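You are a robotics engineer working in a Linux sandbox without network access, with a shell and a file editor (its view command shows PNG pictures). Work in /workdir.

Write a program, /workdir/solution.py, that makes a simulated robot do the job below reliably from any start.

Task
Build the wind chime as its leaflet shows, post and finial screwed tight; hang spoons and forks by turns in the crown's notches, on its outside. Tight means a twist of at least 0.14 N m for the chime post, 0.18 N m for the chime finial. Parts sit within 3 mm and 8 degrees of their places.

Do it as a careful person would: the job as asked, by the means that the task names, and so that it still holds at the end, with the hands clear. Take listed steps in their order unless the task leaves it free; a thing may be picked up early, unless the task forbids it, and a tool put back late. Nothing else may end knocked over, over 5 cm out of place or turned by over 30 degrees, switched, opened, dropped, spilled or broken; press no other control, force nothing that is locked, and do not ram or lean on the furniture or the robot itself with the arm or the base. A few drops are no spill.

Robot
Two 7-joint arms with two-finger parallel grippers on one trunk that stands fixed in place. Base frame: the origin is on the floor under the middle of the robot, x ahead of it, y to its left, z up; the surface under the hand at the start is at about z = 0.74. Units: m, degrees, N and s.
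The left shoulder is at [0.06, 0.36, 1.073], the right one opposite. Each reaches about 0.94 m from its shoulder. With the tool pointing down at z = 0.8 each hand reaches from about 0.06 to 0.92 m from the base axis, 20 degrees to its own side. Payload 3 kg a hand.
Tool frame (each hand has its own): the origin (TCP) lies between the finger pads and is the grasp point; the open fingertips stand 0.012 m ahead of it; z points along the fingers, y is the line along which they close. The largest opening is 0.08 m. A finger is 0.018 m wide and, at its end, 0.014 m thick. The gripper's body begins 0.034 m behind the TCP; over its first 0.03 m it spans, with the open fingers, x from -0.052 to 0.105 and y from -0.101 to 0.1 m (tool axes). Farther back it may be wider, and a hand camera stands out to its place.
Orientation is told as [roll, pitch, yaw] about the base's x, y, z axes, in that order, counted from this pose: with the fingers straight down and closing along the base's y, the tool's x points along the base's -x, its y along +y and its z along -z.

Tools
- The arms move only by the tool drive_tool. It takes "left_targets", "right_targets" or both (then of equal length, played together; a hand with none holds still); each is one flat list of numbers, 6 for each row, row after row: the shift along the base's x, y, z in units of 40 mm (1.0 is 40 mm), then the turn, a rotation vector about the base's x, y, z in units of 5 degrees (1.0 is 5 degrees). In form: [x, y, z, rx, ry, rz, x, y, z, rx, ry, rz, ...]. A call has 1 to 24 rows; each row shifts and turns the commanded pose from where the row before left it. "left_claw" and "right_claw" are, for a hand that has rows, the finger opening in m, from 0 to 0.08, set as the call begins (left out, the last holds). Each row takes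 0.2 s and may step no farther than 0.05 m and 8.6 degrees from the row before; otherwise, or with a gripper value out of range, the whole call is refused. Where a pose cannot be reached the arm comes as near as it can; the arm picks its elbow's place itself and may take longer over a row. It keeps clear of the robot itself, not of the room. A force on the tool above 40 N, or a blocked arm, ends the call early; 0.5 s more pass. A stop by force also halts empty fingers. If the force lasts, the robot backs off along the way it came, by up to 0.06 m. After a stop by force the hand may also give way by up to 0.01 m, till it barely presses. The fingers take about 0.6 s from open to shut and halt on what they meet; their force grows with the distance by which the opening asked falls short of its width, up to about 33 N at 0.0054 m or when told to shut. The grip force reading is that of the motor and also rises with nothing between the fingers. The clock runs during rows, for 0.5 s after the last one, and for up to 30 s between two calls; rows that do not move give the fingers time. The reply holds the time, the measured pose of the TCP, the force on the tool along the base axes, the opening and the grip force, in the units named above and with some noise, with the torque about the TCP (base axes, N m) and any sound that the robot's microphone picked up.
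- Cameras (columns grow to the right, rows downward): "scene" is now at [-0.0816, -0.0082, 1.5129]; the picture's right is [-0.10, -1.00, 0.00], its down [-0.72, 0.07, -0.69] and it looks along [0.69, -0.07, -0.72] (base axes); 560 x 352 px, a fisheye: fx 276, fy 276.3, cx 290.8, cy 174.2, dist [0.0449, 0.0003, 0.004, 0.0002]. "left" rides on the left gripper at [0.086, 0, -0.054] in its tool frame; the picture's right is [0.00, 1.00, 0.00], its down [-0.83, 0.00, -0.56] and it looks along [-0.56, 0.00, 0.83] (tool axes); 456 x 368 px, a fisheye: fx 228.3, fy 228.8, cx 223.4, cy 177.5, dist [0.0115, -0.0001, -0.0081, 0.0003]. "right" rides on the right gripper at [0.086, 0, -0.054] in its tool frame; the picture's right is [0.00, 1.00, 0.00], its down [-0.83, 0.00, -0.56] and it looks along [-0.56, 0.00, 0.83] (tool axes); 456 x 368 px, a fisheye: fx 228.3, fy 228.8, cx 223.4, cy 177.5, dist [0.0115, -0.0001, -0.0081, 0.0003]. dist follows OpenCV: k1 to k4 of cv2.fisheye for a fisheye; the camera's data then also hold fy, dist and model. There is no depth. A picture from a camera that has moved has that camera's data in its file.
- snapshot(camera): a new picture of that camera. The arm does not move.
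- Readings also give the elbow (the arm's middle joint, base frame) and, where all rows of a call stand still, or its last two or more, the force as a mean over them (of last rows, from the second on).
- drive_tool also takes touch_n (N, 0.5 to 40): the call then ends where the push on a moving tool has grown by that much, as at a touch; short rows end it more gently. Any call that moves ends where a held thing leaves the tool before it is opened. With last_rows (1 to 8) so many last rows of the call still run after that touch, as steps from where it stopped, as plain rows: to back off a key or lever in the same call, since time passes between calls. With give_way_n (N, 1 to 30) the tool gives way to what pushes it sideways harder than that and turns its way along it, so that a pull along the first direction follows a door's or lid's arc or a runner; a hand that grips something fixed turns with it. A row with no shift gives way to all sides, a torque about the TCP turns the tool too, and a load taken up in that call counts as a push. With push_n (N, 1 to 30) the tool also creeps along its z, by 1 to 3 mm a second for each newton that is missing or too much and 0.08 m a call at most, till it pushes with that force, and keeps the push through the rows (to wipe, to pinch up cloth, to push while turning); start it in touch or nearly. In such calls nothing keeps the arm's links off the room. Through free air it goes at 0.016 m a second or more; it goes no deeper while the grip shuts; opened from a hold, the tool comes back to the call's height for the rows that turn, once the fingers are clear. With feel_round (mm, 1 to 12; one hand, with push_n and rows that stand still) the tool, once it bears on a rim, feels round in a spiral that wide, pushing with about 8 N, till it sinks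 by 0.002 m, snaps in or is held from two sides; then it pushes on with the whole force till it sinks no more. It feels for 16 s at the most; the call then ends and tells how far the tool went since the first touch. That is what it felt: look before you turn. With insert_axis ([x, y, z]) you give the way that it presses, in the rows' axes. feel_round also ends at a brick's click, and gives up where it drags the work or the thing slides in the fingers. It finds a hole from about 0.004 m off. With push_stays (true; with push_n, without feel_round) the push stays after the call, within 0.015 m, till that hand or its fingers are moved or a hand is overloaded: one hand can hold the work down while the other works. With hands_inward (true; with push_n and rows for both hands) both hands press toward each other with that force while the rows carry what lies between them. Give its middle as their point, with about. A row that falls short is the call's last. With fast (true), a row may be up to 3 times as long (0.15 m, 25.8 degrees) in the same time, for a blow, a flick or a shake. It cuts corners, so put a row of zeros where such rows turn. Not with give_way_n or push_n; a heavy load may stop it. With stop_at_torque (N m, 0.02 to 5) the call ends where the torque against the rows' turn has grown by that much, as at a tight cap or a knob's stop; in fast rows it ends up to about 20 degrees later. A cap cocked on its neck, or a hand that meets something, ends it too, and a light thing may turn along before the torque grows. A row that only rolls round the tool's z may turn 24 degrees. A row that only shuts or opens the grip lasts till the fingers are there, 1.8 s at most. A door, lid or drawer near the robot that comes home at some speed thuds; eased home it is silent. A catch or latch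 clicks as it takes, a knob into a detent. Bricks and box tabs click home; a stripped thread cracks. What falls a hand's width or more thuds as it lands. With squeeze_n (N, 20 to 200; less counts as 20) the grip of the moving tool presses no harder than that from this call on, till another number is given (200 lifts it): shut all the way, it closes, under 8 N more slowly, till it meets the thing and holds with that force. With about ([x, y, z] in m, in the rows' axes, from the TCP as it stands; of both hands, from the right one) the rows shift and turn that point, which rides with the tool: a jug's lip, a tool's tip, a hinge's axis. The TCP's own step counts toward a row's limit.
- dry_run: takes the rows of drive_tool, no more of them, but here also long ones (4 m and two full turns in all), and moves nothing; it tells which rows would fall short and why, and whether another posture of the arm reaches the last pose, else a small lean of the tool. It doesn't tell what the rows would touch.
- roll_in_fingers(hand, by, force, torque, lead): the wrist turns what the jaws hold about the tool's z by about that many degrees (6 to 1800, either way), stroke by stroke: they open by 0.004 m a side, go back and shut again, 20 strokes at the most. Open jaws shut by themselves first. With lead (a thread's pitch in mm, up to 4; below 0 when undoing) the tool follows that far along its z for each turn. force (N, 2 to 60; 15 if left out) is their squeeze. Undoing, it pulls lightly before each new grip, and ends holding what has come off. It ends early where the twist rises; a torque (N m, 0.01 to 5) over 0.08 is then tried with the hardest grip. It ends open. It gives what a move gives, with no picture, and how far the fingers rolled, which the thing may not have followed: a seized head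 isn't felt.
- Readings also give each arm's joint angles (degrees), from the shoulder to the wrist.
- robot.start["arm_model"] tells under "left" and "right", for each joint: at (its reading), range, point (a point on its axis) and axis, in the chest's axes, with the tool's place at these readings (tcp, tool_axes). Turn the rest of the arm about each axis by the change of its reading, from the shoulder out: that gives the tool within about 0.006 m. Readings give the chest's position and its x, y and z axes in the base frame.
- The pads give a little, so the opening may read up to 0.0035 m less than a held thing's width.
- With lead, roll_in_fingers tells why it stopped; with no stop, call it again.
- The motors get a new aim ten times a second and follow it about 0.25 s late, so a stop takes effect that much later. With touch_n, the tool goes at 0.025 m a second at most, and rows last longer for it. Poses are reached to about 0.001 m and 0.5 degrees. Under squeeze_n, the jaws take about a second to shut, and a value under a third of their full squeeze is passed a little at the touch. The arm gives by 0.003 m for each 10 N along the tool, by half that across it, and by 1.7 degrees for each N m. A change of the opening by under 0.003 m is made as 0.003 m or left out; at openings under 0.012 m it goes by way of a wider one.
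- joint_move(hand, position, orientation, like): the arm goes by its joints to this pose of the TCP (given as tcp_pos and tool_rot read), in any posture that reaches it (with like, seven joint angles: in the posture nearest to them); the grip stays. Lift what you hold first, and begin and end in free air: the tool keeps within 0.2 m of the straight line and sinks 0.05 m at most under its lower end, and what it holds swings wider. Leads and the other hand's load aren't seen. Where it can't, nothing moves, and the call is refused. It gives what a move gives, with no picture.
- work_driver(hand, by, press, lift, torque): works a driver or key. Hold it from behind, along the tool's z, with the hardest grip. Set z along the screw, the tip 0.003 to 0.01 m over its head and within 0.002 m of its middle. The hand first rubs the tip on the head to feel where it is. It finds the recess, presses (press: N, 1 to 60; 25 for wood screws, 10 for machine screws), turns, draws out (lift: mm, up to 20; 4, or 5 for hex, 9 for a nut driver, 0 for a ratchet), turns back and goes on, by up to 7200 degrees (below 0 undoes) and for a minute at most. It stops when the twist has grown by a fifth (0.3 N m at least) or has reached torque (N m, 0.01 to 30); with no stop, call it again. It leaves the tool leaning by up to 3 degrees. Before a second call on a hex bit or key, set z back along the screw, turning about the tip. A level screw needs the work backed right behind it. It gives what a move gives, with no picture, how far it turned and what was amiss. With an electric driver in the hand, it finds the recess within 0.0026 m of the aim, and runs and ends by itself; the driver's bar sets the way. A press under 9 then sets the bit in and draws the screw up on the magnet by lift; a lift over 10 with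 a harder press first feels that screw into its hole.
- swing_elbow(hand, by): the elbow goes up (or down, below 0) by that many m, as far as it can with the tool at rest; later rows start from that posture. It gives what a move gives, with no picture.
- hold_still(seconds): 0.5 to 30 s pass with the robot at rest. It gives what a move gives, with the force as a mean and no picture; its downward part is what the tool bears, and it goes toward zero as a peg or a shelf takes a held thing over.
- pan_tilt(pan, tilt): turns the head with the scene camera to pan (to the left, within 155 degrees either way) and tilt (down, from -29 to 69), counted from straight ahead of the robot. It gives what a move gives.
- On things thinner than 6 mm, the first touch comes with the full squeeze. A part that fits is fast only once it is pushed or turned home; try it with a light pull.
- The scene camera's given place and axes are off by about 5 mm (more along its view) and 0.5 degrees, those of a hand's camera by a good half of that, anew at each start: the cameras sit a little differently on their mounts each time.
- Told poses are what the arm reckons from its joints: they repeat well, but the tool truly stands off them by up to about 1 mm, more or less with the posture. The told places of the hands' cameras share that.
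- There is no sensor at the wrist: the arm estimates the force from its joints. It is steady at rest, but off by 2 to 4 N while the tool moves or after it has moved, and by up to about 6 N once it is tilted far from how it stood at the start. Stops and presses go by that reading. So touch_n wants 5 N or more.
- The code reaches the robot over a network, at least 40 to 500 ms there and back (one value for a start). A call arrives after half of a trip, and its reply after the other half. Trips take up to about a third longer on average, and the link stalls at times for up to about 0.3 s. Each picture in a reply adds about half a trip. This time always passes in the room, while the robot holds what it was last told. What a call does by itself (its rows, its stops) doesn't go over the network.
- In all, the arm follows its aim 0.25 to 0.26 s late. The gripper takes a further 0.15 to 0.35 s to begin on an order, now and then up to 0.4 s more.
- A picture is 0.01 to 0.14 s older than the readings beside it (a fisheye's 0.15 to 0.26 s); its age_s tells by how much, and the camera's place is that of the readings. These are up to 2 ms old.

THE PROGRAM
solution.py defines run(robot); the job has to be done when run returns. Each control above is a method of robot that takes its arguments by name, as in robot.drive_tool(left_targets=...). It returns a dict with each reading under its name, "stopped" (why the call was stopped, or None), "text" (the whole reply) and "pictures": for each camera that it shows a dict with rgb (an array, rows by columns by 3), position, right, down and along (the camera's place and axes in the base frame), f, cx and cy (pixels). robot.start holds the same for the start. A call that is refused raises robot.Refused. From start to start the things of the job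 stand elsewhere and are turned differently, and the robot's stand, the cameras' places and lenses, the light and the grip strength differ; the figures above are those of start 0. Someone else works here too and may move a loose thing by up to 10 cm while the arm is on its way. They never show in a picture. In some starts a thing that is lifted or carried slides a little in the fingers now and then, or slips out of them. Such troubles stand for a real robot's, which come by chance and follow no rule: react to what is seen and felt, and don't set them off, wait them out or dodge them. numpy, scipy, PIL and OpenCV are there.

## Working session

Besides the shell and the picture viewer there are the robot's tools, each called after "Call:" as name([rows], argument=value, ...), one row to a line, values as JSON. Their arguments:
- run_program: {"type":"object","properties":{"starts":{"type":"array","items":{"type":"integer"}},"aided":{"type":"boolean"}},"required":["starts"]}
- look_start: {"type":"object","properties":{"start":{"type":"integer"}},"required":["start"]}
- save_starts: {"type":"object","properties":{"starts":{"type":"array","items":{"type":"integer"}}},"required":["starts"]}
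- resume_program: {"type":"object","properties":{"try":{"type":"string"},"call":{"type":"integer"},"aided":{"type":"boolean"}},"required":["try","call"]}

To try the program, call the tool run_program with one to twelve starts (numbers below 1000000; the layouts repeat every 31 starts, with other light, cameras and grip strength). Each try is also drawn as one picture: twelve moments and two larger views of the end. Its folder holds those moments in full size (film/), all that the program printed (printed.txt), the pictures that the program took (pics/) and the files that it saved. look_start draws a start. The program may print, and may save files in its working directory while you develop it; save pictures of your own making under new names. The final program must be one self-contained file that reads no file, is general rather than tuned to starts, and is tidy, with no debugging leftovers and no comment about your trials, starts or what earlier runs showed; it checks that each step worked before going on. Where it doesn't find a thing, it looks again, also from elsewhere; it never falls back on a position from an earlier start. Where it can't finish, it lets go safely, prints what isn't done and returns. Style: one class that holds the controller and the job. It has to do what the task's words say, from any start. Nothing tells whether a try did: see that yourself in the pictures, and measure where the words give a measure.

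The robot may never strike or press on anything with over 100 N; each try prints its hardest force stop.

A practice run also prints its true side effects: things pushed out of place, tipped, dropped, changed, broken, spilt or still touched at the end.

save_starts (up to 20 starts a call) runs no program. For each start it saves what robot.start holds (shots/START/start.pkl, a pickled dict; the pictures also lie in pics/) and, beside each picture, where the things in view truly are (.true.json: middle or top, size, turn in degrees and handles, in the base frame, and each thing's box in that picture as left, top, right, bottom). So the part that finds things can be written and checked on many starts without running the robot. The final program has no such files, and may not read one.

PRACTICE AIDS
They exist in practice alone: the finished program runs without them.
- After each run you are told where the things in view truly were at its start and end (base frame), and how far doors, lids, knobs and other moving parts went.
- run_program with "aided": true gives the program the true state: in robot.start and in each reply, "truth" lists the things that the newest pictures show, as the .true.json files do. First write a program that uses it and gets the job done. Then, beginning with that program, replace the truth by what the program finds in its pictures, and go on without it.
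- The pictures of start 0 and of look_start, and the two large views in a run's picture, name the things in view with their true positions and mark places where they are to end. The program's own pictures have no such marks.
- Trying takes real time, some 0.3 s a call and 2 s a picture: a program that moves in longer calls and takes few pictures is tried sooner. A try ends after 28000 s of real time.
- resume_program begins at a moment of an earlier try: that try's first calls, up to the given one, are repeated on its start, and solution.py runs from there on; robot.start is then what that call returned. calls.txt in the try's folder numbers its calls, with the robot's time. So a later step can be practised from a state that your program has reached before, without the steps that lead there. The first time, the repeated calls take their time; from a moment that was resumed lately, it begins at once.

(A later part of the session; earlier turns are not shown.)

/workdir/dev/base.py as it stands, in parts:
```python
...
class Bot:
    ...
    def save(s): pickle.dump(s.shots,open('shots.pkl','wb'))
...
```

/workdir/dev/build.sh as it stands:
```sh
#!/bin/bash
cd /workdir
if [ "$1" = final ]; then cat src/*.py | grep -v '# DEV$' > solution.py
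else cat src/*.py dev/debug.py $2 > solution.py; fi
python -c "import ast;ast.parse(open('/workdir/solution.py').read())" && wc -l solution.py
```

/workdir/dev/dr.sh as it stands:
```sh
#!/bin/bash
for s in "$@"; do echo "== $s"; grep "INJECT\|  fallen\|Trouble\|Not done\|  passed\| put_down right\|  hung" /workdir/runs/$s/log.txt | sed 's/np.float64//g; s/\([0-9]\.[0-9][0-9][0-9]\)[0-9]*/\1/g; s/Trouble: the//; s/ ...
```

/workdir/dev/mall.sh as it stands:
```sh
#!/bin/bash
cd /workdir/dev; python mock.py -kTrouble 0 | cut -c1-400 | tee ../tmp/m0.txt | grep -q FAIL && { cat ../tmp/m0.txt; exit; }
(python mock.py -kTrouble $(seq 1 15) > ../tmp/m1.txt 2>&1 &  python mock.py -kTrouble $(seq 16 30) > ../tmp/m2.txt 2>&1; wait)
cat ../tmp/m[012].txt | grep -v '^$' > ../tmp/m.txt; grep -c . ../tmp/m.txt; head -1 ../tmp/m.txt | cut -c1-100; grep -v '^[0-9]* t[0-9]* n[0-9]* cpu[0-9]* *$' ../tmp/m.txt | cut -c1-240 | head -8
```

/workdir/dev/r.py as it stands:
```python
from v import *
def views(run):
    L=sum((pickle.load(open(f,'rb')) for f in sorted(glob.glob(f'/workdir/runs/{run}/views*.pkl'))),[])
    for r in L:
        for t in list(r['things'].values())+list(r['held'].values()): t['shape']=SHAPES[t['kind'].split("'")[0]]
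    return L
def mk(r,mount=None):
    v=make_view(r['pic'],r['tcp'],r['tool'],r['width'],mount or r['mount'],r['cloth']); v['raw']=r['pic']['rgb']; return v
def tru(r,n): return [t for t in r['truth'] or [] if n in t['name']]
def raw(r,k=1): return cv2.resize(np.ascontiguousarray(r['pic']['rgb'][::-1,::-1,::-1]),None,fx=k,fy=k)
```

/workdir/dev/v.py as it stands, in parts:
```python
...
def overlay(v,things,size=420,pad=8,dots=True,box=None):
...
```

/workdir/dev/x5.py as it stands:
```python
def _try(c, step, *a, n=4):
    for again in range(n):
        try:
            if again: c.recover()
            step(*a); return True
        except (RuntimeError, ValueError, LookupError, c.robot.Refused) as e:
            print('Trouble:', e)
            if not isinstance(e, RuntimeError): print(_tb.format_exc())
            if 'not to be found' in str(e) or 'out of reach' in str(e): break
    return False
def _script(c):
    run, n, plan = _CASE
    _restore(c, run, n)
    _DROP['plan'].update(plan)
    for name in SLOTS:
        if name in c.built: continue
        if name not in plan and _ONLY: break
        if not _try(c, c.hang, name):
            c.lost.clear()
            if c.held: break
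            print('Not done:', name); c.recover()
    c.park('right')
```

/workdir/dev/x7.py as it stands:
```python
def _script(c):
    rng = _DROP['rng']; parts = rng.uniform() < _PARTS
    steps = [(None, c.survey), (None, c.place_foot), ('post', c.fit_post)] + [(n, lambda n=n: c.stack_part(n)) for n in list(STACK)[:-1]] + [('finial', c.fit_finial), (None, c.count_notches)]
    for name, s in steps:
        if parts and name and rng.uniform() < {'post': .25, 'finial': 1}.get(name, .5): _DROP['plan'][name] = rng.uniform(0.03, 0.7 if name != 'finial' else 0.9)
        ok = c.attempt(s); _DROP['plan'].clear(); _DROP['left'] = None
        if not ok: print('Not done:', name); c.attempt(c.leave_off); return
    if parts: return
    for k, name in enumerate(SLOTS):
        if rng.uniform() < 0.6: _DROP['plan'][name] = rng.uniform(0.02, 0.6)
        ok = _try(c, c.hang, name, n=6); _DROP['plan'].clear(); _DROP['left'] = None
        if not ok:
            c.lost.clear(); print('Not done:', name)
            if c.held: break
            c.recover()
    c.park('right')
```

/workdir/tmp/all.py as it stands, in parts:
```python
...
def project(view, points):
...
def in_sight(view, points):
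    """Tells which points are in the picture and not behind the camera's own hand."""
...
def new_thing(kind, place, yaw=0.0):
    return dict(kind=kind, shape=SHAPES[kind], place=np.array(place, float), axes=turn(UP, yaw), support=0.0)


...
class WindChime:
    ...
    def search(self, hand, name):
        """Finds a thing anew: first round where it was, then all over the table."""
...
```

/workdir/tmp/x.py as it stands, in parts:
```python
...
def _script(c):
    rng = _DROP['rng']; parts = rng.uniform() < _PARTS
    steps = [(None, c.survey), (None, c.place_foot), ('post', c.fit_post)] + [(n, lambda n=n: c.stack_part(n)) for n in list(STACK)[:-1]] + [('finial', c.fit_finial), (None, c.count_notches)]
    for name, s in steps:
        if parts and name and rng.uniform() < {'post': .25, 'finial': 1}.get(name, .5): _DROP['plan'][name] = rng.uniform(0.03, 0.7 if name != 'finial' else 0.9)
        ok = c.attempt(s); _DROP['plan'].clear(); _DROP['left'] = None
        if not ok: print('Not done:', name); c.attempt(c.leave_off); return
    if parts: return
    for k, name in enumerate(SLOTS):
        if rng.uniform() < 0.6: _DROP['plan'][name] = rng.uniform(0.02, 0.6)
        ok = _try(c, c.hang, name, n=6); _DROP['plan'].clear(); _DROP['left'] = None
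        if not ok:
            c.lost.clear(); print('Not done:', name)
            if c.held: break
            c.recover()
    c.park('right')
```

```bash
cd /workdir/dev; sed -i "30s/.*/            if not -215<q<125: m.bad.append(('wrist',h,int(q),m.p[h].round(2).tolist(),'>'.join(f.name for f in traceback.extract_stack()[4:-3])))/" mock.py; ./mall.sh 2>&1 | tail -8
```

```text
0 t1349 n484 cpu6 [('wrist', 'right', 125, [0.61, 0.03, 0.97], 'hang>carry_round>hover>travel>move'), ('wrist', 'right', 126, [0.58, 0.02, 0.97], 'hang>sight_notch>hover>travel>move')] 
1 t1363 n484 cpu7 [('wrist', 'right', 128, [0.61, 0.08, 0.97], 'hang>carry_round>hover>travel>move'), ('wrist', 'right', 129, [0.58, 0.07, 0.97], 'hang>sight_notch>hover>travel>move'), ('wrist', 'right', 127, [0.61, 0.06, 0.97], 'hang>sight
2 t1377 n492 cpu7 [('wrist', 'right', 128, [0.64, 0.1, 0.97], 'hang>carry_round>hover>travel>move'), ('wrist', 'right', 129, [0.61, 0.09, 0.97], 'hang>sight_notch>hover>travel>move'), ('wrist', 'right', 127, [0.64, 0.09, 0.97], 'hang>sight_
4 t1386 n492 cpu6 [('wrist', 'right', 125, [0.65, 0.06, 0.97], 'hang>carry_round>hover>travel>move'), ('wrist', 'right', 126, [0.62, 0.05, 0.97], 'hang>sight_notch>hover>travel>move')] 
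5 t1376 n491 cpu7 [('wrist', 'right', 128, [0.64, 0.1, 0.97], 'hang>carry_round>hover>travel>move'), ('wrist', 'right', 129, [0.61, 0.09, 0.97], 'hang>sight_notch>hover>travel>move'), ('wrist', 'right', 127, [0.64, 0.08, 0.97], 'hang>sight_
7 t1341 n487 cpu7 [('wrist', 'right', 129, [0.6, 0.08, 0.97], 'hang>carry_round>hover>travel>move'), ('wrist', 'right', 130, [0.57, 0.07, 0.97], 'hang>sight_notch>hover>travel>move'), ('wrist', 'right', 128, [0.6, 0.07, 0.97], 'hang>sight_n
8 t1366 n485 cpu5 [('wrist', 'right', 130, [0.61, 0.11, 0.97], 'hang>carry_round>hover>travel>move'), ('wrist', 'right', 132, [0.58, 0.11, 0.97], 'hang>sight_notch>hover>travel>move'), ('wrist', 'right', 129, [0.61, 0.1, 0.97], 'hang>sight_
9 t1362 n486 cpu7 [('wrist', 'right', 127, [0.63, 0.08, 0.97], 'hang>carry_round>hover>travel>move'), ('wrist', 'right', 128, [0.6, 0.07, 0.97], 'hang>sight_notch>hover>travel>move'), ('wrist', 'right', 126, [0.63, 0.07, 0.97], 'hang>sight_
```

```bash
cd /workdir; sed -i '30s/-215<q<125/-225<q<137/' dev/mock.py; cp -r src src_045; (echo "_PARTS=0.0"; cat dev/inject.py; sed -n '1,/return False/p' dev/x5.py; cat dev/x7.py) > tmp/x.py; sed -i 's/< 0.6: _DROP/< 0.5: _DROP/' tmp/x.py; dev/build.sh dev tmp/x.py
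```

```text
2260 solution.py
```

Call:
run_program(starts=[95,96,97,98,99,100,101,102], aided=true)

```text
start 95: the program ran to its end; ended at 2629 s after 1264 calls; force stops 0; side effects: chime fork0 on the floor; chime fork1 on the floor; picture: runs/045_start95/film.png
truly, at the start (base frame, m): chime foot middle [0.774, -0.035, 0.757], turned 63.0 degrees; clapper disc middle [0.654, 0.303, 0.756], turned -107.0 degrees; copper tube middle [0.825, 0.315, 0.783], turned -90.0 degrees; chime bead middle [0.768, 0.315, 0.758], turned -90.0 degrees; copper crown middle [0.85, 0.19, 0.757], turned -90.0 degrees; chime bead middle [0.718, 0.391, 0.75], turned -24.0 degrees; chime dome middle [0.735, 0.197, 0.761], turned -2.0 degrees; chime spoon middle [0.709, -0.187, 0.831], turned -88.0 degrees; chime fork middle [0.79, -0.212, 0.831], turned -88.0 degrees; chime spoon middle [0.71, -0.241, 0.831], turned -88.0 degrees; chime fork middle [0.791, -0.266, 0.831], turned -88.0 degrees; chime spoon middle [0.712, -0.295, 0.831], turned -88.0 degrees; chime fork middle [0.793, -0.32, 0.831], turned -88.0 degrees; chime spoon middle [0.714, -0.349, 0.831], turned -88.0 degrees; chime fork middle [0.795, -0.374, 0.831], turned -88.0 degrees; chime post middle [0.895, 0.315, 0.864], turned -90.0 degrees
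truly, at the end (base frame, m): chime foot middle [0.642, -0.012, 0.757], turned 4.0 degrees; clapper disc middle [0.642, -0.011, 0.82], turned 141.0 degrees; copper tube middle [0.642, -0.011, 0.863], turned -180.0 degrees; chime bead middle [0.642, -0.012, 0.946], turned -179.0 degrees; copper crown middle [0.642, -0.012, 0.927], turned -100.0 degrees; chime bead middle [0.642, -0.012, 0.908], turned -129.0 degrees; chime dome middle [0.642, -0.012, 0.969], turned -11.0 degrees; chime spoon middle [0.602, 0.043, 0.884], turned -146.0 degrees; chime fork middle [0.182, -0.41, 0.006], turned -42.0 degrees; chime spoon middle [0.585, -0.051, 0.884], turned -44.0 degrees; chime fork middle [0.529, -0.286, 0.006], turned 131.0 degrees; chime spoon middle [0.682, -0.068, 0.884], turned 20.0 degrees; chime fork middle [0.642, -0.094, 0.745], turned 91.0 degrees; chime spoon middle [0.699, 0.027, 0.884], turned 119.0 degrees; chime fork middle [0.711, -0.025, 0.884], turned 80.0 degrees; chime post middle [0.642, -0.012, 0.878], turned -163.0 degrees
Trouble: there is no room to set down the fork 1
Trouble: the fork 1 is not to be found
Not done: fork 1
Trouble: the fork 2 is not to be found
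Not done: fork 2
Trouble: the fork 3 is not to be found
Not done: fork 3

END cpu 272

start 96: the program ran to its end; ended at 137 s after 70 calls; force stops 0; side effects: none; picture: runs/045_start96/film.png
truly, at the start (base frame, m): chime foot middle [0.794, -0.169, 0.757], turned -95.0 degrees; clapper disc middle [0.694, 0.263, 0.748], turned 96.0 degrees; copper tube middle [0.772, 0.15, 0.783], turned -91.0 degrees; chime bead middle [0.608, 0.217, 0.75], turned 95.0 degrees; copper crown middle [0.795, 0.025, 0.757], turned -91.0 degrees; chime bead middle [0.669, 0.146, 0.758], turned 4.0 degrees; chime dome middle [0.664, 0.002, 0.761], turned -91.0 degrees; chime spoon middle [0.683, -0.36, 0.831], turned -118.0 degrees; chime fork middle [0.741, -0.422, 0.831], turned -118.0 degrees; chime spoon middle [0.658, -0.408, 0.831], turned -118.0 degrees; chime fork middle [0.716, -0.47, 0.831], turned -118.0 degrees; chime spoon middle [0.633, -0.456, 0.831], turned -118.0 degrees; chime fork middle [0.691, -0.518, 0.831], turned -118.0 degrees; chime spoon middle [0.608, -0.504, 0.831], turned -118.0 degrees; chime fork middle [0.666, -0.566, 0.831], turned -118.0 degrees; chime post middle [0.842, 0.149, 0.864], turned -91.0 degrees
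truly, at the end (base frame, m): chime foot middle [0.794, -0.169, 0.757], turned -95.0 degrees; clapper disc middle [0.694, 0.263, 0.748], turned 96.0 degrees; copper tube middle [0.772, 0.15, 0.783], turned -91.0 degrees; chime bead middle [0.608, 0.217, 0.75], turned 95.0 degrees; copper crown middle [0.795, 0.025, 0.757], turned -91.0 degrees; chime bead middle [0.669, 0.146, 0.758], turned 4.0 degrees; chime dome middle [0.664, 0.002, 0.761], turned -91.0 degrees; chime spoon middle [0.683, -0.36, 0.831], turned -118.0 degrees; chime fork middle [0.741, -0.422, 0.831], turned -118.0 degrees; chime spoon middle [0.658, -0.408, 0.831], turned -118.0 degrees; chime fork middle [0.716, -0.47, 0.831], turned -118.0 degrees; chime spoon middle [0.633, -0.456, 0.831], turned -118.0 degrees; chime fork middle [0.691, -0.518, 0.831], turned -118.0 degrees; chime spoon middle [0.608, -0.504, 0.831], turned -118.0 degrees; chime fork middle [0.666, -0.566, 0.831], turned -118.0 degrees; chime post middle [0.842, 0.149, 0.864], turned -91.0 degrees
Trouble: the left hand finds no free way
Trouble: the left hand finds no free way
Trouble: the left hand finds no free way
Trouble: the left hand finds no free way
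Trouble: the left hand finds no free way
Trouble: the left hand finds no free way
Not done: None
Trouble: the left hand finds no free way
Trouble: the left hand finds no free way
Trouble: the left hand finds no free way
Trouble: the left hand finds no free way
Trouble: the left hand finds no free way
Trouble: the left hand finds no free way
Trouble: the left hand finds no free way

END cpu 24

start 97: the program ran to its end; ended at 2682 s after 1170 calls; force stops 0; side effects: none; picture: runs/045_start97/film.png
truly, at the start (base frame, m): chime foot middle [0.781, -0.027, 0.757], turned -145.0 degrees; clapper disc middle [0.619, 0.351, 0.755], turned -4.0 degrees; copper tube middle [0.824, 0.323, 0.783], turned -88.0 degrees; chime bead middle [0.761, 0.423, 0.75], turned 64.0 degrees; copper crown middle [0.853, 0.199, 0.757], turned -88.0 degrees; chime bead middle [0.66, 0.218, 0.758], turned -88.0 degrees; chime dome middle [0.724, 0.17, 0.761], turned -88.0 degrees; chime spoon middle [0.774, -0.214, 0.831], turned -90.0 degrees; chime fork middle [0.854, -0.241, 0.831], turned -90.0 degrees; chime spoon middle [0.774, -0.268, 0.831], turned -90.0 degrees; chime fork middle [0.855, -0.295, 0.831], turned -90.0 degrees; chime spoon middle [0.775, -0.322, 0.831], turned -90.0 degrees; chime fork middle [0.855, -0.349, 0.831], turned -90.0 degrees; chime spoon middle [0.775, -0.376, 0.831], turned -90.0 degrees; chime fork middle [0.856, -0.403, 0.831], turned -90.0 degrees; chime post middle [0.894, 0.325, 0.864], turned -88.0 degrees
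truly, at the end (base frame, m): chime foot middle [0.649, -0.045, 0.757], turned 176.0 degrees; clapper disc middle [0.649, -0.045, 0.82], turned -22.0 degrees; copper tube middle [0.648, -0.046, 0.863], turned -174.0 degrees; chime bead middle [0.649, -0.045, 0.908], turned 24.0 degrees; copper crown middle [0.649, -0.045, 0.927], turned -101.0 degrees; chime bead middle [0.648, -0.045, 0.946], turned -122.0 degrees; chime dome middle [0.649, -0.045, 0.969], turned -102.0 degrees; chime spoon middle [0.751, -0.2, 0.752], turned 22.0 degrees; chime fork middle [0.662, 0.023, 0.884], turned 169.0 degrees; chime spoon middle [0.591, -0.085, 0.884], turned -56.0 degrees; chime fork middle [0.809, -0.183, 0.812], turned -90.0 degrees; chime spoon middle [0.688, -0.104, 0.884], turned 34.0 degrees; chime fork middle [0.618, -0.283, 0.745], turned 40.0 degrees; chime spoon middle [0.707, -0.006, 0.884], turned 123.0 degrees; chime fork middle [0.718, -0.058, 0.884], turned 79.0 degrees; chime post middle [0.649, -0.045, 0.878], turned -161.0 degrees
Trouble: the left hand met something
Trouble: the spoon 1 is out of reach
Not done: spoon 1
Trouble: the fork 2 is not to be found
Not done: fork 2
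Trouble: the fork 3 is not to be found
Not done: fork 3

END cpu 167

start 98: the program ran to its end; ended at 2306 s after 1191 calls; force stops 1, the hardest at 40 N; side effects: none; picture: runs/045_start98/film.png
truly, at the start (base frame, m): chime foot middle [0.763, -0.027, 0.757], turned 87.0 degrees; clapper disc middle [0.596, 0.314, 0.756], turned -95.0 degrees; copper tube middle [0.772, 0.337, 0.783], turned -75.0 degrees; chime bead middle [0.672, 0.237, 0.758], turned 16.0 degrees; copper crown middle [0.827, 0.222, 0.757], turned -75.0 degrees; chime bead middle [0.716, 0.298, 0.758], turned -102.0 degrees; chime dome middle [0.708, 0.165, 0.761], turned -75.0 degrees; chime spoon middle [0.715, -0.178, 0.831], turned -95.0 degrees; chime fork middle [0.793, -0.212, 0.831], turned -95.0 degrees; chime spoon middle [0.711, -0.231, 0.831], turned -95.0 degrees; chime fork middle [0.788, -0.266, 0.831], turned -95.0 degrees; chime spoon middle [0.706, -0.285, 0.831], turned -95.0 degrees; chime fork middle [0.783, -0.32, 0.831], turned -95.0 degrees; chime spoon middle [0.701, -0.339, 0.831], turned -95.0 degrees; chime fork middle [0.779, -0.374, 0.831], turned -95.0 degrees; chime post middle [0.839, 0.355, 0.864], turned -75.0 degrees
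truly, at the end (base frame, m): chime foot middle [0.611, 0.007, 0.757], turned 100.0 degrees; clapper disc middle [0.612, 0.007, 0.82], turned 170.0 degrees; copper tube middle [0.611, 0.007, 0.863], turned 176.0 degrees; chime bead middle [0.612, 0.007, 0.908], turned 5.0 degrees; copper crown middle [0.612, 0.007, 0.927], turned -101.0 degrees; chime bead middle [0.611, 0.007, 0.946], turned -131.0 degrees; chime dome middle [0.611, 0.007, 0.969], turned -58.0 degrees; chime spoon middle [0.543, 0.02, 0.884], turned -101.0 degrees; chime fork middle [0.573, 0.065, 0.884], turned -146.0 degrees; chime spoon middle [0.598, -0.062, 0.884], turned -12.0 degrees; chime fork middle [0.554, -0.031, 0.884], turned -57.0 degrees; chime spoon middle [0.68, -0.007, 0.884], turned 78.0 degrees; chime fork middle [0.651, -0.051, 0.884], turned 33.0 degrees; chime spoon middle [0.624, 0.074, 0.884], turned 169.0 degrees; chime fork middle [0.791, 0.069, 0.745], turned 93.0 degrees; chime post middle [0.611, 0.007, 0.878], turned -109.0 degrees
Trouble: the left hand met something
Trouble: the fork 4 is not to be found
Not done: fork 4

END cpu 141

start 99: the program ran to its end; ended at 2623 s after 1265 calls; force stops 0; side effects: none; picture: runs/045_start99/film.png
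truly, at the start (base frame, m): chime foot middle [0.772, -0.114, 0.757], turned 113.0 degrees; clapper disc middle [0.594, 0.221, 0.756], turned -23.0 degrees; copper tube middle [0.775, 0.215, 0.783], turned -90.0 degrees; chime bead middle [0.645, 0.321, 0.75], turned -67.0 degrees; copper crown middle [0.8, 0.09, 0.757], turned -90.0 degrees; chime bead middle [0.681, 0.142, 0.758], turned -108.0 degrees; chime dome middle [0.67, 0.065, 0.761], turned -90.0 degrees; chime spoon middle [0.675, -0.307, 0.831], turned -64.0 degrees; chime fork middle [0.759, -0.298, 0.831], turned -64.0 degrees; chime spoon middle [0.698, -0.356, 0.831], turned -64.0 degrees; chime fork middle [0.783, -0.347, 0.831], turned -64.0 degrees; chime spoon middle [0.722, -0.405, 0.831], turned -64.0 degrees; chime fork middle [0.806, -0.396, 0.831], turned -64.0 degrees; chime spoon middle [0.745, -0.454, 0.831], turned -64.0 degrees; chime fork middle [0.829, -0.444, 0.831], turned -64.0 degrees; chime post middle [0.845, 0.215, 0.864], turned -90.0 degrees
truly, at the end (base frame, m): chime foot middle [0.654, -0.08, 0.757], turned 92.0 degrees; clapper disc middle [0.655, -0.08, 0.82], turned -44.0 degrees; copper tube middle [0.654, -0.08, 0.863], turned -180.0 degrees; chime bead middle [0.654, -0.081, 0.946], turned -104.0 degrees; copper crown middle [0.655, -0.08, 0.927], turned -105.0 degrees; chime bead middle [0.654, -0.08, 0.908], turned -96.0 degrees; chime dome middle [0.655, -0.08, 0.969], turned -31.0 degrees; chime spoon middle [0.619, -0.02, 0.884], turned -151.0 degrees; chime fork middle [0.673, -0.014, 0.884], turned 162.0 degrees; chime spoon middle [0.596, -0.113, 0.884], turned -61.0 degrees; chime fork middle [0.587, -0.062, 0.884], turned -106.0 degrees; chime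 spoon middle [0.689, -0.14, 0.884], turned 29.0 degrees; chime fork middle [0.636, -0.148, 0.884], turned -16.0 degrees; chime spoon middle [0.715, -0.045, 0.884], turned 120.0 degrees; chime post middle [0.654, -0.08, 0.878], turned -129.0 degrees; chime finial middle [0.654, -0.08, 0.998], turned -66.0 degrees
Trouble: the spoon 2 does not hang on the crown
Trouble: the fork 4 is not to be found
Not done: fork 4

END cpu 134

start 100: the program ran to its end; ended at 2699 s after 1255 calls; force stops 0; side effects: chime spoon0 on the floor; picture: runs/045_start100/film.png
truly, at the start (base frame, m): chime foot middle [0.757, -0.097, 0.757], turned 97.0 degrees; clapper disc middle [0.635, 0.278, 0.756], turned 57.0 degrees; copper tube middle [0.775, 0.265, 0.783], turned -90.0 degrees; chime bead middle [0.718, 0.265, 0.758], turned -90.0 degrees; copper crown middle [0.8, 0.14, 0.757], turned -90.0 degrees; chime bead middle [0.564, 0.18, 0.75], turned 32.0 degrees; chime dome middle [0.67, 0.115, 0.761], turned -90.0 degrees; chime spoon middle [0.667, -0.238, 0.831], turned -83.0 degrees; chime fork middle [0.75, -0.255, 0.831], turned -83.0 degrees; chime spoon middle [0.674, -0.291, 0.831], turned -83.0 degrees; chime fork middle [0.757, -0.309, 0.831], turned -83.0 degrees; chime spoon middle [0.68, -0.345, 0.831], turned -83.0 degrees; chime fork middle [0.763, -0.363, 0.831], turned -83.0 degrees; chime spoon middle [0.687, -0.398, 0.831], turned -83.0 degrees; chime fork middle [0.77, -0.416, 0.831], turned -83.0 degrees; chime post middle [0.845, 0.265, 0.864], turned -90.0 degrees
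truly, at the end (base frame, m): chime foot middle [0.601, -0.028, 0.757], turned 67.0 degrees; clapper disc middle [0.601, -0.028, 0.82], turned 31.0 degrees; copper tube middle [0.601, -0.029, 0.863], turned -179.0 degrees; chime bead middle [0.601, -0.029, 0.946], turned -70.0 degrees; copper crown middle [0.601, -0.029, 0.927], turned -105.0 degrees; chime bead middle [0.601, -0.028, 0.908], turned -5.0 degrees; chime dome middle [0.601, -0.028, 0.969], turned -61.0 degrees; chime spoon middle [0.393, -0.004, 0.005], turned 142.0 degrees; chime fork middle [0.7, -0.213, 0.812], turned -84.0 degrees; chime spoon middle [0.583, -0.096, 0.884], turned -15.0 degrees; chime fork middle [0.542, -0.064, 0.884], turned -63.0 degrees; chime spoon middle [0.669, -0.046, 0.884], turned 74.0 degrees; chime fork middle [0.636, -0.089, 0.884], turned 30.0 degrees; chime spoon middle [0.619, 0.039, 0.884], turned 166.0 degrees; chime fork middle [0.662, 0.006, 0.884], turned 120.0 degrees; chime post middle [0.601, -0.028, 0.878], turned -147.0 degrees
Trouble: the spoon 1 is not to be found
Not done: spoon 1
Trouble: the left hand misses the spoon 4
Trouble: the fork 1 is not to be found
Not done: fork 1

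END cpu 201

start 101: the program ran to its end; ended at 3284 s after 1358 calls; force stops 1, the hardest at 53 N; side effects: none; picture: runs/045_start101/film.png
truly, at the start (base frame, m): chime foot middle [0.771, -0.024, 0.757], turned -60.0 degrees; clapper disc middle [0.592, 0.292, 0.756], turned 14.0 degrees; copper tube middle [0.775, 0.315, 0.783], turned -90.0 degrees; chime bead middle [0.688, 0.401, 0.75], turned 133.0 degrees; copper crown middle [0.8, 0.19, 0.757], turned -90.0 degrees; chime bead middle [0.618, 0.428, 0.75], turned 60.0 degrees; chime dome middle [0.67, 0.165, 0.761], turned -90.0 degrees; chime spoon middle [0.733, -0.225, 0.831], turned -109.0 degrees; chime fork middle [0.799, -0.277, 0.831], turned -109.0 degrees; chime spoon middle [0.715, -0.276, 0.831], turned -109.0 degrees; chime fork middle [0.782, -0.328, 0.831], turned -109.0 degrees; chime spoon middle [0.698, -0.327, 0.831], turned -109.0 degrees; chime fork middle [0.764, -0.379, 0.831], turned -109.0 degrees; chime spoon middle [0.68, -0.378, 0.831], turned -109.0 degrees; chime fork middle [0.746, -0.43, 0.831], turned -109.0 degrees; chime post middle [0.845, 0.315, 0.864], turned -90.0 degrees
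truly, at the end (base frame, m): chime foot middle [0.614, -0.001, 0.757], turned -96.0 degrees; clapper disc middle [0.615, 0.0, 0.82], turned 19.0 degrees; copper tube middle [0.615, -0.001, 0.863], turned -161.0 degrees; chime bead middle [0.615, 0.0, 0.908], turned 170.0 degrees; copper crown middle [0.615, 0.0, 0.927], turned -85.0 degrees; chime bead middle [0.615, -0.001, 0.946], turned 32.0 degrees; chime dome middle [0.615, -0.001, 0.969], turned -42.0 degrees; chime spoon middle [0.544, 0.005, 0.889], turned -95.0 degrees; chime fork middle [0.562, 0.044, 0.884], turned -136.0 degrees; chime spoon middle [0.622, -0.068, 0.884], turned 2.0 degrees; chime fork middle [0.569, -0.054, 0.884], turned -43.0 degrees; chime spoon middle [0.865, -0.195, 0.745], turned 104.0 degrees; chime fork middle [0.669, -0.046, 0.884], turned 48.0 degrees; chime spoon middle [0.666, -0.113, 0.745], turned -111.0 degrees; chime fork middle [0.661, 0.053, 0.884], turned 139.0 degrees; chime post middle [0.614, -0.001, 0.878], turned -150.0 degrees
Trouble: the right hand met something
Trouble: the right arm touches something
Trouble: the right arm touches something
Trouble: the right arm touches something
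Trouble: the spoon 1 is not down in its notch
Not done: spoon 1
Trouble: the right hand misses the spoon 3
Trouble: the right hand misses the spoon 3
Trouble: the spoon 3 is out of reach
Not done: spoon 3
Trouble: the right arm touches something
Trouble: the right arm touches something
Trouble: the right arm touches something
Trouble: the right arm touches something
Trouble: the right arm touches something
Not done: spoon 4

END cpu 323

start 102: the program ran to its end; ended at 1147 s after 542 calls; force stops 0; side effects: none; picture: runs/045_start102/film.png
truly, at the start (base frame, m): chime foot middle [0.712, -0.096, 0.757], turned -179.0 degrees; clapper disc middle [0.581, 0.291, 0.756], turned 46.0 degrees; copper tube middle [0.775, 0.265, 0.783], turned -90.0 degrees; chime bead middle [0.69, 0.344, 0.75], turned -158.0 degrees; copper crown middle [0.8, 0.14, 0.757], turned -90.0 degrees; chime bead middle [0.582, 0.19, 0.758], turned -122.0 degrees; chime dome middle [0.67, 0.115, 0.761], turned -90.0 degrees; chime spoon middle [0.69, -0.239, 0.831], turned -112.0 degrees; chime fork middle [0.753, -0.295, 0.831], turned -112.0 degrees; chime spoon middle [0.669, -0.289, 0.831], turned -112.0 degrees; chime fork middle [0.733, -0.345, 0.831], turned -112.0 degrees; chime spoon middle [0.649, -0.339, 0.831], turned -112.0 degrees; chime fork middle [0.713, -0.395, 0.831], turned -112.0 degrees; chime spoon middle [0.629, -0.389, 0.831], turned -112.0 degrees; chime fork middle [0.693, -0.445, 0.831], turned -112.0 degrees; chime post middle [0.845, 0.265, 0.864], turned -90.0 degrees
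truly, at the end (base frame, m): chime foot middle [0.636, -0.029, 0.757], turned 161.0 degrees; clapper disc middle [0.636, -0.029, 0.82], turned -86.0 degrees; copper tube middle [0.636, -0.03, 0.863], turned -177.0 degrees; chime bead middle [0.635, -0.029, 0.908], turned 14.0 degrees; copper crown middle [0.636, -0.029, 0.927], turned -102.0 degrees; chime bead middle [0.943, -0.168, 0.752], turned 12.0 degrees; chime dome middle [0.67, 0.115, 0.761], turned -90.0 degrees; chime spoon middle [0.69, -0.239, 0.831], turned -112.0 degrees; chime fork middle [0.753, -0.295, 0.831], turned -112.0 degrees; chime spoon middle [0.669, -0.289, 0.831], turned -112.0 degrees; chime fork middle [0.733, -0.345, 0.831], turned -112.0 degrees; chime spoon middle [0.649, -0.339, 0.831], turned -112.0 degrees; chime fork middle [0.713, -0.395, 0.831], turned -112.0 degrees; chime spoon middle [0.629, -0.389, 0.831], turned -112.0 degrees; chime fork middle [0.693, -0.445, 0.831], turned -112.0 degrees; chime post middle [0.636, -0.029, 0.878], turned -133.0 degrees
Trouble: the bead 2 is out of reach
Trouble: the bead 2 is out of reach
Trouble: the bead 2 is out of reach
Trouble: the bead 2 is out of reach
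Trouble: the bead 2 is out of reach
Trouble: the bead 2 is out of reach
Not done: bead 2

END cpu 60
```

```bash
cd /workdir; for s in 95 97 98 99 100 101; do echo == $s; grep -a "INJECT\|Trouble\|Not done\|  pinch\|  fallen\|  guess" runs/045_start$s/log.txt | sed 's/np.float64//g; s/\([0-9]\.[0-9][0-9][0-9]\)[0-9]*/\1/g; s/((.*))//; s/(array.*\]), / /; s/Trouble: the//; s/  */ /g' | grep -av slipped | awk '/INJECT/{printf "\n%s",$0; n=0; next} {if(n++<9)printf " |%s",$0}' | sed 's/INJECT //; s/ fallen/F/g; s/ guess/G/g; s/\[ /[/g'; echo; done
```

```text
== 95

spoon 2 [0.581 -0.057 0.963]
fork 1 [0.761 -0.131 0.947] |G [0.677 -0.132 0.740] 1.23  |F [0.678 -0.132 0.740] 1.25  | pinch left 0.014) 0.038 [0.627 -0.133 0.756] ((-149.453), -42) |re is no room to set down the fork 1 |G [0.745 -0.297 0.807] 0.81  |F [0.720 -0.246 0.816] 0.53  |G [0.786 -0.255 0.773] 0.81  |F [0.823 -0.303 0.763] 0.44  |G [0.744 -0.329 0.807] 0.68 
fork 2 [0.568 -0.088 0.971] |G [0.737 -0.169 0.812 ] 0.65  |F [0.718 -0.171 0.817] 0.4  |G [0.772 -0.165 0.830] 0.54  |F [0.764 -0.168 0.817] 0.4  |G [0.690 -0.354 0.816 ] 0.41  |F [0.699 -0.391 0.817] 0.39  |G [0.844 -0.309 0.772] 0.89  |F [0.811 -0.262 0.752] 0.58  |G [0.745 -0.390 0.812] 0.68 
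fork 3 [0.767 -0.320 0.919] |G [0.739 -0.341 0.810] 0.86  |F [0.738 -0.340 0.811 ] 0.77  |G [0.706 -0.392 0.820] 0.77  |F [0.746 -0.384 0.815] 0.41  |G [0.786 -0.391 0.818] 0.73  |G [0.744 -0.325 0.811] 0.58  |F [0.726 -0.295 0.816] 0.42  |G [0.639 -0.095 0.741] 1.26  |G [0.845 -0.380 0.771] 0.88 
== 97
 | left hand met something
spoon 1 [0.710 -0.131 0.971] |G [0.751 -0.199 0.745] 1.28  |F [0.751 -0.199 0.746] 1.16  | spoon 1 is out of reach |Not done: spoon 1
spoon 4 [0.749 -0.339 0.948 ] |G [0.679 -0.340 0.740] 1.33  |F [0.678 -0.340 0.740] 1.18 
fork 2 [0.827 -0.182 0.949] |G [0.782 -0.411 0.823] 0.52  |F [0.791 -0.418 0.816] 0.44  |G [0.782 -0.172 0.766] 0.51  |F [0.784 -0.163 0.756 ] 0.47  |G [0.865 -0.392 0.763] 0.5  |F [0.871 -0.420 0.775] 0.46  |G [0.531 0.184 0.763] 0.71  |G [0.805 -0.416 0.806] 0.64  |F [0.764 -0.419 0.816] 0.34 
fork 3 [0.673 -0.147 0.971] |G [0.689 -0.223 0.738] 1.36  |F [0.690 -0.223 0.740] 1.26  | pinch right 0.014) 0.045 [0.698 -0.271 0.755] ((-37.677), 12) |G [0.803 -0.195 0.807] 0.63  |F [0.802 -0.163 0.741] 0.48  |G [0.749 -0.417 0.817] 0.52  |F [0.807 -0.412 0.811] 0.34  |G [0.528 0.170 0.765] 0.75  |G [0.805 -0.416 0.807] 0.74 
== 98

spoon 3 [0.685 -0.237 0.944] |G [0.614 -0.229 0.743] 1.29  |F [0.614 -0.229 0.741] 1.17 
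spoon 4 [0.665 0.097 0.973] |G [0.715 0.128 0.749] 1.13  |F [0.715 0.129 0.749] 1.12  | pinch left 0.014) 0.026 [0.738 0.174 0.762] ((64.283), -6) | left hand met something |G [0.627 0.231 0.749] 1.23  |F [0.628 0.231 0.746] 1.13 
fork 4 [0.706 0.056 0.972] |G [0.758 0.066 0.741] 0.74  |G [0.654 0.181 0.760] 0.85  |G [0.669 0.087 0.749] 0.7  | fork 4 is not to be found |Not done: fork 4
== 99

spoon 2 [0.590 -0.169 0.972] |G [0.542 -0.230 0.746] 1.31  |F [0.542 -0.231 0.749] 1.2  | spoon 2 does not hang on the crown
spoon 4 [0.705 -0.432 0.947] |G [0.642 -0.461 0.738 ] 1.29  |F [0.643 -0.461 0.740] 1.17 
fork 1 [0.743 -0.305 0.908] |G [0.716 -0.318 0.804] 0.97  |F [0.715 -0.317 0.806] 0.81 
fork 4 [0.710 -0.257 0.947] |G [0.731 -0.458 0.818] 0.69  |F [0.753 -0.496 0.816] 0.38  |G [0.568 -0.054 0.769] 0.61  |F [0.542 -0.051 0.763] 0.32  |G [0.618 -0.037 0.748] 0.58  |G [0.763 -0.454 0.814] 0.59  |F [0.753 -0.496 0.817] 0.41  |G [0.681 -0.283 0.814] 0.58  |F [0.694 -0.286 0.809] 0.4 
== 100

spoon 1 [0.494 -0.014 0.971] |G [0.671 -0.218 0.817] 0.74  |F [0.674 -0.220 0.816] 0.42  |G [0.444 -0.196 0.739] 0.45  |F [0.428 -0.181 0.739] 0.31  |G [0.331 -0.199 0.739] 0.42  |F [0.338 -0.191 0.752 ] 0.38  |G [0.682 -0.219 0.812] 0.58  |F [0.702 -0.260 0.745] 0.54  |G [0.712 -0.426 0.808] 0.55 
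spoon 3 [0.648 -0.313 0.949] |G [0.579 -0.320 0.740] 1.29  |F [0.579 -0.320 0.741] 1.19  |G [0.556 -0.311 0.738] 1.27  |F [0.555 -0.311 0.740] 1.16 
spoon 4 [0.644 -0.270 0.947] |G [0.572 -0.281 0.740] 1.28  |F [0.572 -0.280 0.741] 1.19  | left hand misses the spoon 4
fork 1 [0.718 -0.211 0.948] |G [0.810 -0.418 0.740] 0.71  |G [0.683 -0.221 0.811] 0.62  |F [0.696 -0.217 0.815] 0.39  |G [0.715 -0.438 0.813] 0.56  |F [0.717 -0.387 0.815] 0.24  |G [0.732 -0.212 0.817] 0.51  |F [0.690 -0.218 0.809] 0.55  | fork 1 is not to be found |Not done: fork 1
fork 2 [0.729 -0.300 0.948] |G [0.702 -0.303 0.808] 1.07  |F [0.701 -0.303 0.810] 0.84 
== 101

spoon 1 [0.711 -0.206 0.948] |G [0.646 -0.182 0.742] 1.34  |F [0.646 -0.182 0.740] 1.24  |G [0.638 -0.180 0.742] 1.35  |F [0.639 -0.180 0.741] 1.24  |G [0.638 -0.179 0.739] 1.32  |F [0.638 -0.179 0.739] 1.24  | right hand met something | pinch right 0.014) 0.026 [0.586 -0.163 0.756] ((162.181), -42) | right arm touches something
spoon 3 [0.715 -0.039 0.972] |G [0.790 -0.064 0.739] 1.28  |F [0.790 -0.063 0.739] 1.28  | pinch right 0.021) 0.040 [0.737 -0.040 0.756] ((134.857), 24) | right hand misses the spoon 3 |G [0.796 -0.135 0.739] 1.34  |F [0.796 -0.135 0.739] 1.23  | pinch right 0.021) 0.036 [0.801 -0.074 0.755] ((-85.203), -18) | right hand misses the spoon 3 |G [0.864 -0.196 0.739] 1.27 
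spoon 4 [0.731 -0.154 0.964 ] |G [0.666 -0.114 0.742] 1.33  |F [0.666 -0.113 0.739 ] 1.3  | pinch right 0.008) 0.059 [0.644 -0.105 0.756] ((98.555), 24) | right arm touches something |G [0.666 -0.113 0.740] 1.31  |F [0.666 -0.114 0.740] 1.3  | pinch right 0.008) 0.059 [0.645 -0.106 0.756] ((98.821), 24) | right arm touches something |G [0.666 -0.114 0.74 ] 1.31 
```

```bash
cd /workdir; grep -a -n -m1 -B22 "Trouble" runs/045_start96/log.txt | grep -av "check_grip\| view" | cut -c1-150 | sed 's/ F .* w / w /'; grep -a "^wall" runs/045_start96/log.txt
```

```text
187-      .59 drive l t104 [0.5267, -0.0316, 0.7535] [0.1, 0.2, 129.2] w 0.042 0.2 q 23 42 16 111 -22 30 -177
189-      .60 drive l t105 [0.5268, -0.0316, 0.7536] [0.1, 0.2, 129.2] w 0.042 0.0 q 23 42 16 111 -22 30 -177
191-      .61 drive l t106 [0.5278, -0.0308, 0.7539] [0.1, 0.2, 129.2] w 0.042 0.2 q 23 42 16 111 -22 30 -177
193-    #61 shut left finial
194-      .62 drive l t108 [0.5278, -0.031, 0.7537] [-0.2, 0.0, 129.2] w 0.0252 40.0 q 24 42 16 111 -22 30 -176
196-      .63 drive l t110 [0.5269, -0.0309, 0.7837] [-0.2, 0.0, 129.2] w 0.0252 39.6 q 22 38 18 112 -21 33 -177
198-   #63 put_down left [0.604, -0.14, 0.74]
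199-      .64 drive l t114 [0.527, -0.0313, 0.971] [0.1, -0.3, 129.2] w 0.0252 39.8 q 16 18 25 111 -10 53 -184
201-      .65 drive l t119 [0.6141, 0.0726, 0.9709] [-0.1, 7.8, -135.4] w 0.0252 39.5 q 21 18 8 110 -13 50 -98
203-      .66 drive l t125 [0.7002, 0.176, 0.9711] [-0.3, 15.7, -39.8] w 0.0252 39.8 q 24 36 -8 80 -1 79 -23
205-      .67 drive l t130 [0.7869, 0.2789, 0.9718] [0.2, 23.7, 56.1] w 0.0 30.8 q 8 52 -14 55 30 90 50
206-    >> 67 heard: thud
207-    >> 67 stopped in row 24 (left hand): the held thing left the tool; the commanded pose is now the measured one
209:Trouble: the finial slipped out of the fingers
wall -0.7399999999999999
```

```bash
cd /workdir; cat > dev/slips.py <<'E'
import re,glob,sys,collections
C=collections.Counter(); n=0; nh=0
for f in sorted(glob.glob('/workdir/runs/0[345][0-9]_start*/log.txt')):
    if f.split('/')[3][:3]<sys.argv[1]: continue
    L=open(f,errors='ignore').read().split('\n')
    if not any(l.endswith(' survey') for l in L[:5]): continue
    n+=1; nh+=len({l.split(' ',2)[2] for l in L if re.match(r'#\d+ hang ',l)})
    for i,l in enumerate(L):
        m=re.match(r'Trouble: the (.*) (slipped|has turned)',l)
        if not m or any('INJECT' in x for x in L[max(0,i-14):i]): continue
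        pos=[x for x in L[max(0,i-12):i] if re.match(r'\s+\.\d+ drive',x)]
        later=[x for x in L[i:] if x.startswith('Not done')]
        bad=bool(later) and m[1] in later[0].split(',')[0]
        C[m[1].split()[0],bad]+=1
        if bad: print(f.split('/')[3],m[1],re.search(r'\[.*?\]',pos[-1])[0] if pos else '', [x[9:50] for x in L[i+1:] if x.startswith('Trouble')][:1])
print(n,'runs',nh,'pieces tried',sorted(C.items()))
E
python dev/slips.py 036
```

```text
036_start50 spoon 4 [0.7794, -0.1596, 1.003] ['the spoon 4 is lost']
036_start51 finial [0.6471, 0.1702, 1.0259] ['the finial could not be grasped']
036_start56 spoon 4 [0.6274, -0.2761, 1.1675] ['the spoon 4 is lost']
043_start75 fork 4 [0.628, -0.0665, 1.0218] ['the fork 4 is out of reach']
043_start79 fork 1 [0.7427, -0.1813, 0.9725] ['the fork 1 is out of reach']
043_start84 spoon 3 [0.6809, -0.3672, 0.9481] ['the spoon 3 is not to be found']
045_start102 bead 2 [0.5909, 0.155, 1.0351] ['the bead 2 is out of reach']
045_start95 fork 1 [0.5911, -0.0967, 0.9382] ['the fork 1 is not to be found']
045_start95 fork 3 [0.6254, -0.177, 1.0993] ['the fork 3 is not to be found']
58 runs 363 pieces tried [(('bead', False), 1), (('bead', True), 1), (('crown', False), 2), (('disc', False), 2), (('dome', False), 2), (('finial', False), 14), (('finial', True), 1), (('fork', False), 2), (('fork', True), 4), (('post', False), 1), (('spoon', False), 6), (('spoon', True), 3), (('tube', False), 7)]
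```

```bash
cd /workdir/dev; cat > t104.py <<'E'
from r import *
ims=[]
for run,name,P in (('045_start97','fork 2',(0.809,-0.183,0.812)),('045_start100','fork 1',(0.7,-0.213,0.812)),('045_start99','fork 4',(0.70,-0.27,0.80)),('045_start97','fork 3',(0.618,-0.283,0.745))):
    L=views(run); ks=[k for k,r in enumerate(L) if 'find_fallen '+name in r['stage']]
    P=np.array(P); best=[]
    for k in ks:
        v=mk(L[k]); uv=project(v,P)
        if in_sight(v,P[None])[0] and 40<uv[0]<416 and 40<uv[1]<330: best.append((np.linalg.norm(v['eye']-P),k))
    best=[k for d,k in sorted(best)]; print(run,name,len(ks),best[:6])
    for k in best[:1]+best[2:5:2]:
        v=mk(L[k]); ims.append(overlay(v,[new_thing('peg',P)],330,dots=False,box=(P,min(170,228*0.13/np.linalg.norm(v['eye']-P)))))
save(ims,3)
E
python t104.py
```

```text
045_start97 fork 2 24 [172, 174, 173, 168, 167, 166]
045_start100 fork 1 18 [212, 220, 219, 213, 214, 218]
045_start99 fork 4 24 [228, 230, 229, 211, 210, 212]
045_start97 fork 3 27 [198, 200, 221, 203, 202, 208]
```

View /workdir/tmp/a.png

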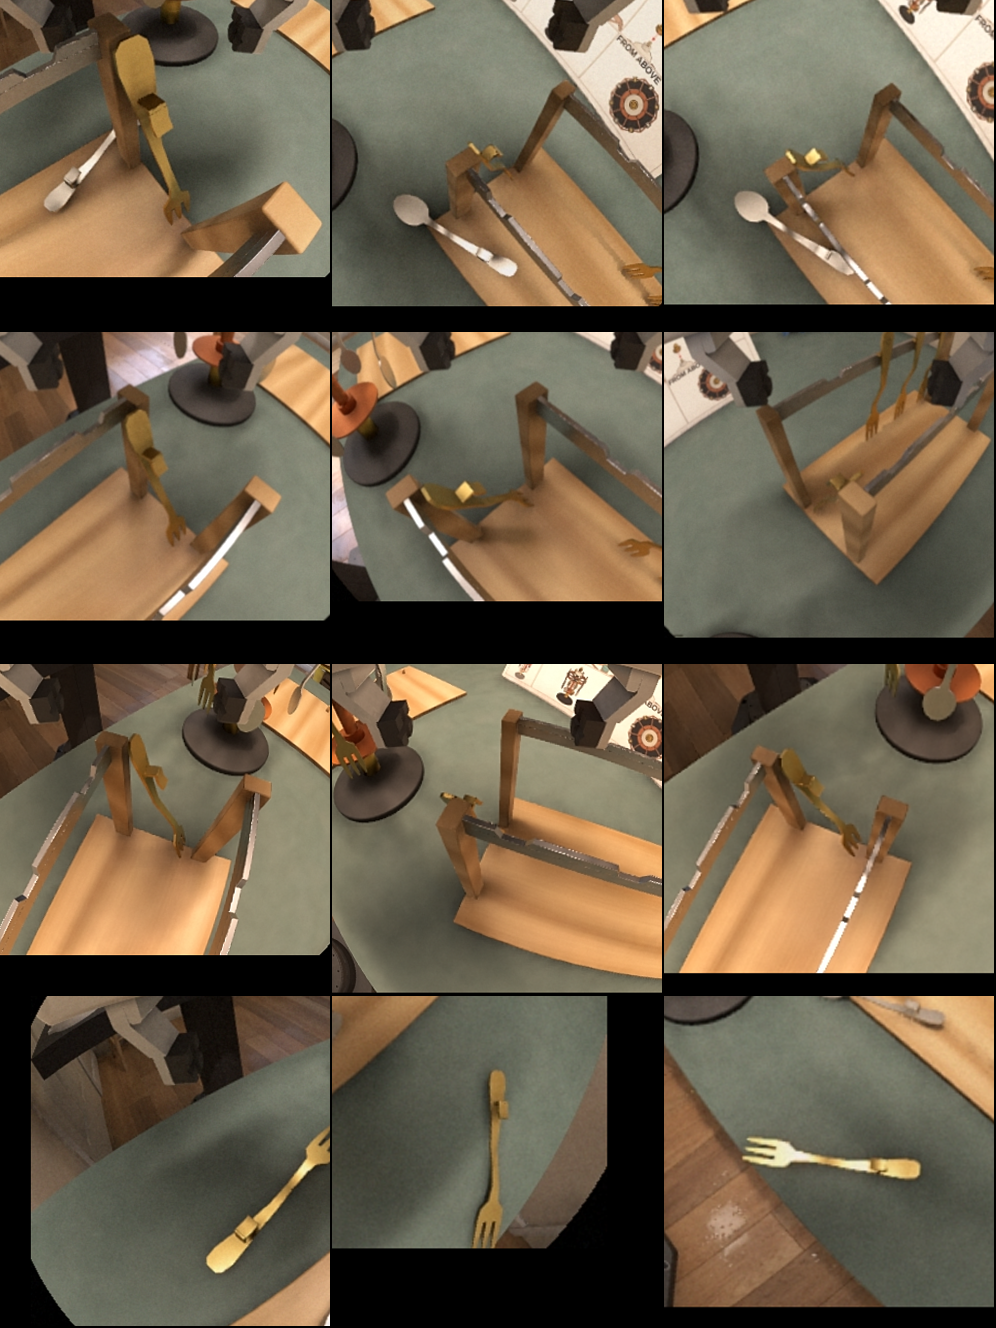

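```bash
cd /workdir/dev; grep -a -h "^twist" ../runs/04[35]*/log.txt | awk '{printf "%.2f ",$2}' | cut -c1-400; echo; cat > t105.py <<'E'
from r import *
L=views('045_start98'); ims=[]
for key in ('count_notches','hang spoon 2/sight_notch','close_in left crown'):
    k=[k for k,r in enumerate(L) if key in r['stage']][0]; v=mk(L[k]); t=L[k]['things']['crown']
    ims.append(overlay(v,[t],480,dots=False))
save(ims,3)
E
python t105.py; grep -a "  crown" ../runs/045_start98/log.txt | awk '{printf "%s ", $(NF-1)}'; grep -a "^#.*count_notches\|^#.*hang spoon 1" ../runs/045_start{97,98,99,100,101}/log.txt
```

```text
0.24 0.07 0.22 0.23 0.18 0.26 0.16 0.34 0.17 0.18 0.09 0.22 0.20 0.15 0.16 0.24 0.29 0.17 0.19 0.22 0.05 0.19 0.41 0.28 0.19 0.22 0.36 0.04 0.19 0.32 0.18 0.14 0.17 0.38 0.40 0.08 0.14 0.04 0.25 

33.5 33.4 33.4 33.3 33.2 33.1 32.6 33.5 33.5 33.5 33.1 33.1 33.3 33.4 ../runs/045_start97/log.txt:#577 count_notches
../runs/045_start97/log.txt:#580 hang spoon 1
../runs/045_start97/log.txt:#634 hang spoon 1
../runs/045_start98/log.txt:#572 count_notches
../runs/045_start98/log.txt:#575 hang spoon 1
../runs/045_start99/log.txt:#626 count_notches
../runs/045_start99/log.txt:#629 hang spoon 1
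../runs/045_start100/log.txt:#493 count_notches
../runs/045_start100/log.txt:#496 hang spoon 1
../runs/045_start101/log.txt:#593 count_notches
../runs/045_start101/log.txt:#596 hang spoon 1
../runs/045_start101/log.txt:#647 hang spoon 1
../runs/045_start101/log.txt:#720 hang spoon 1
../runs/045_start101/log.txt:#738 hang spoon 1
../runs/045_start101/log.txt:#741 hang spoon 1
../runs/045_start101/log.txt:#747 hang spoon 1
```

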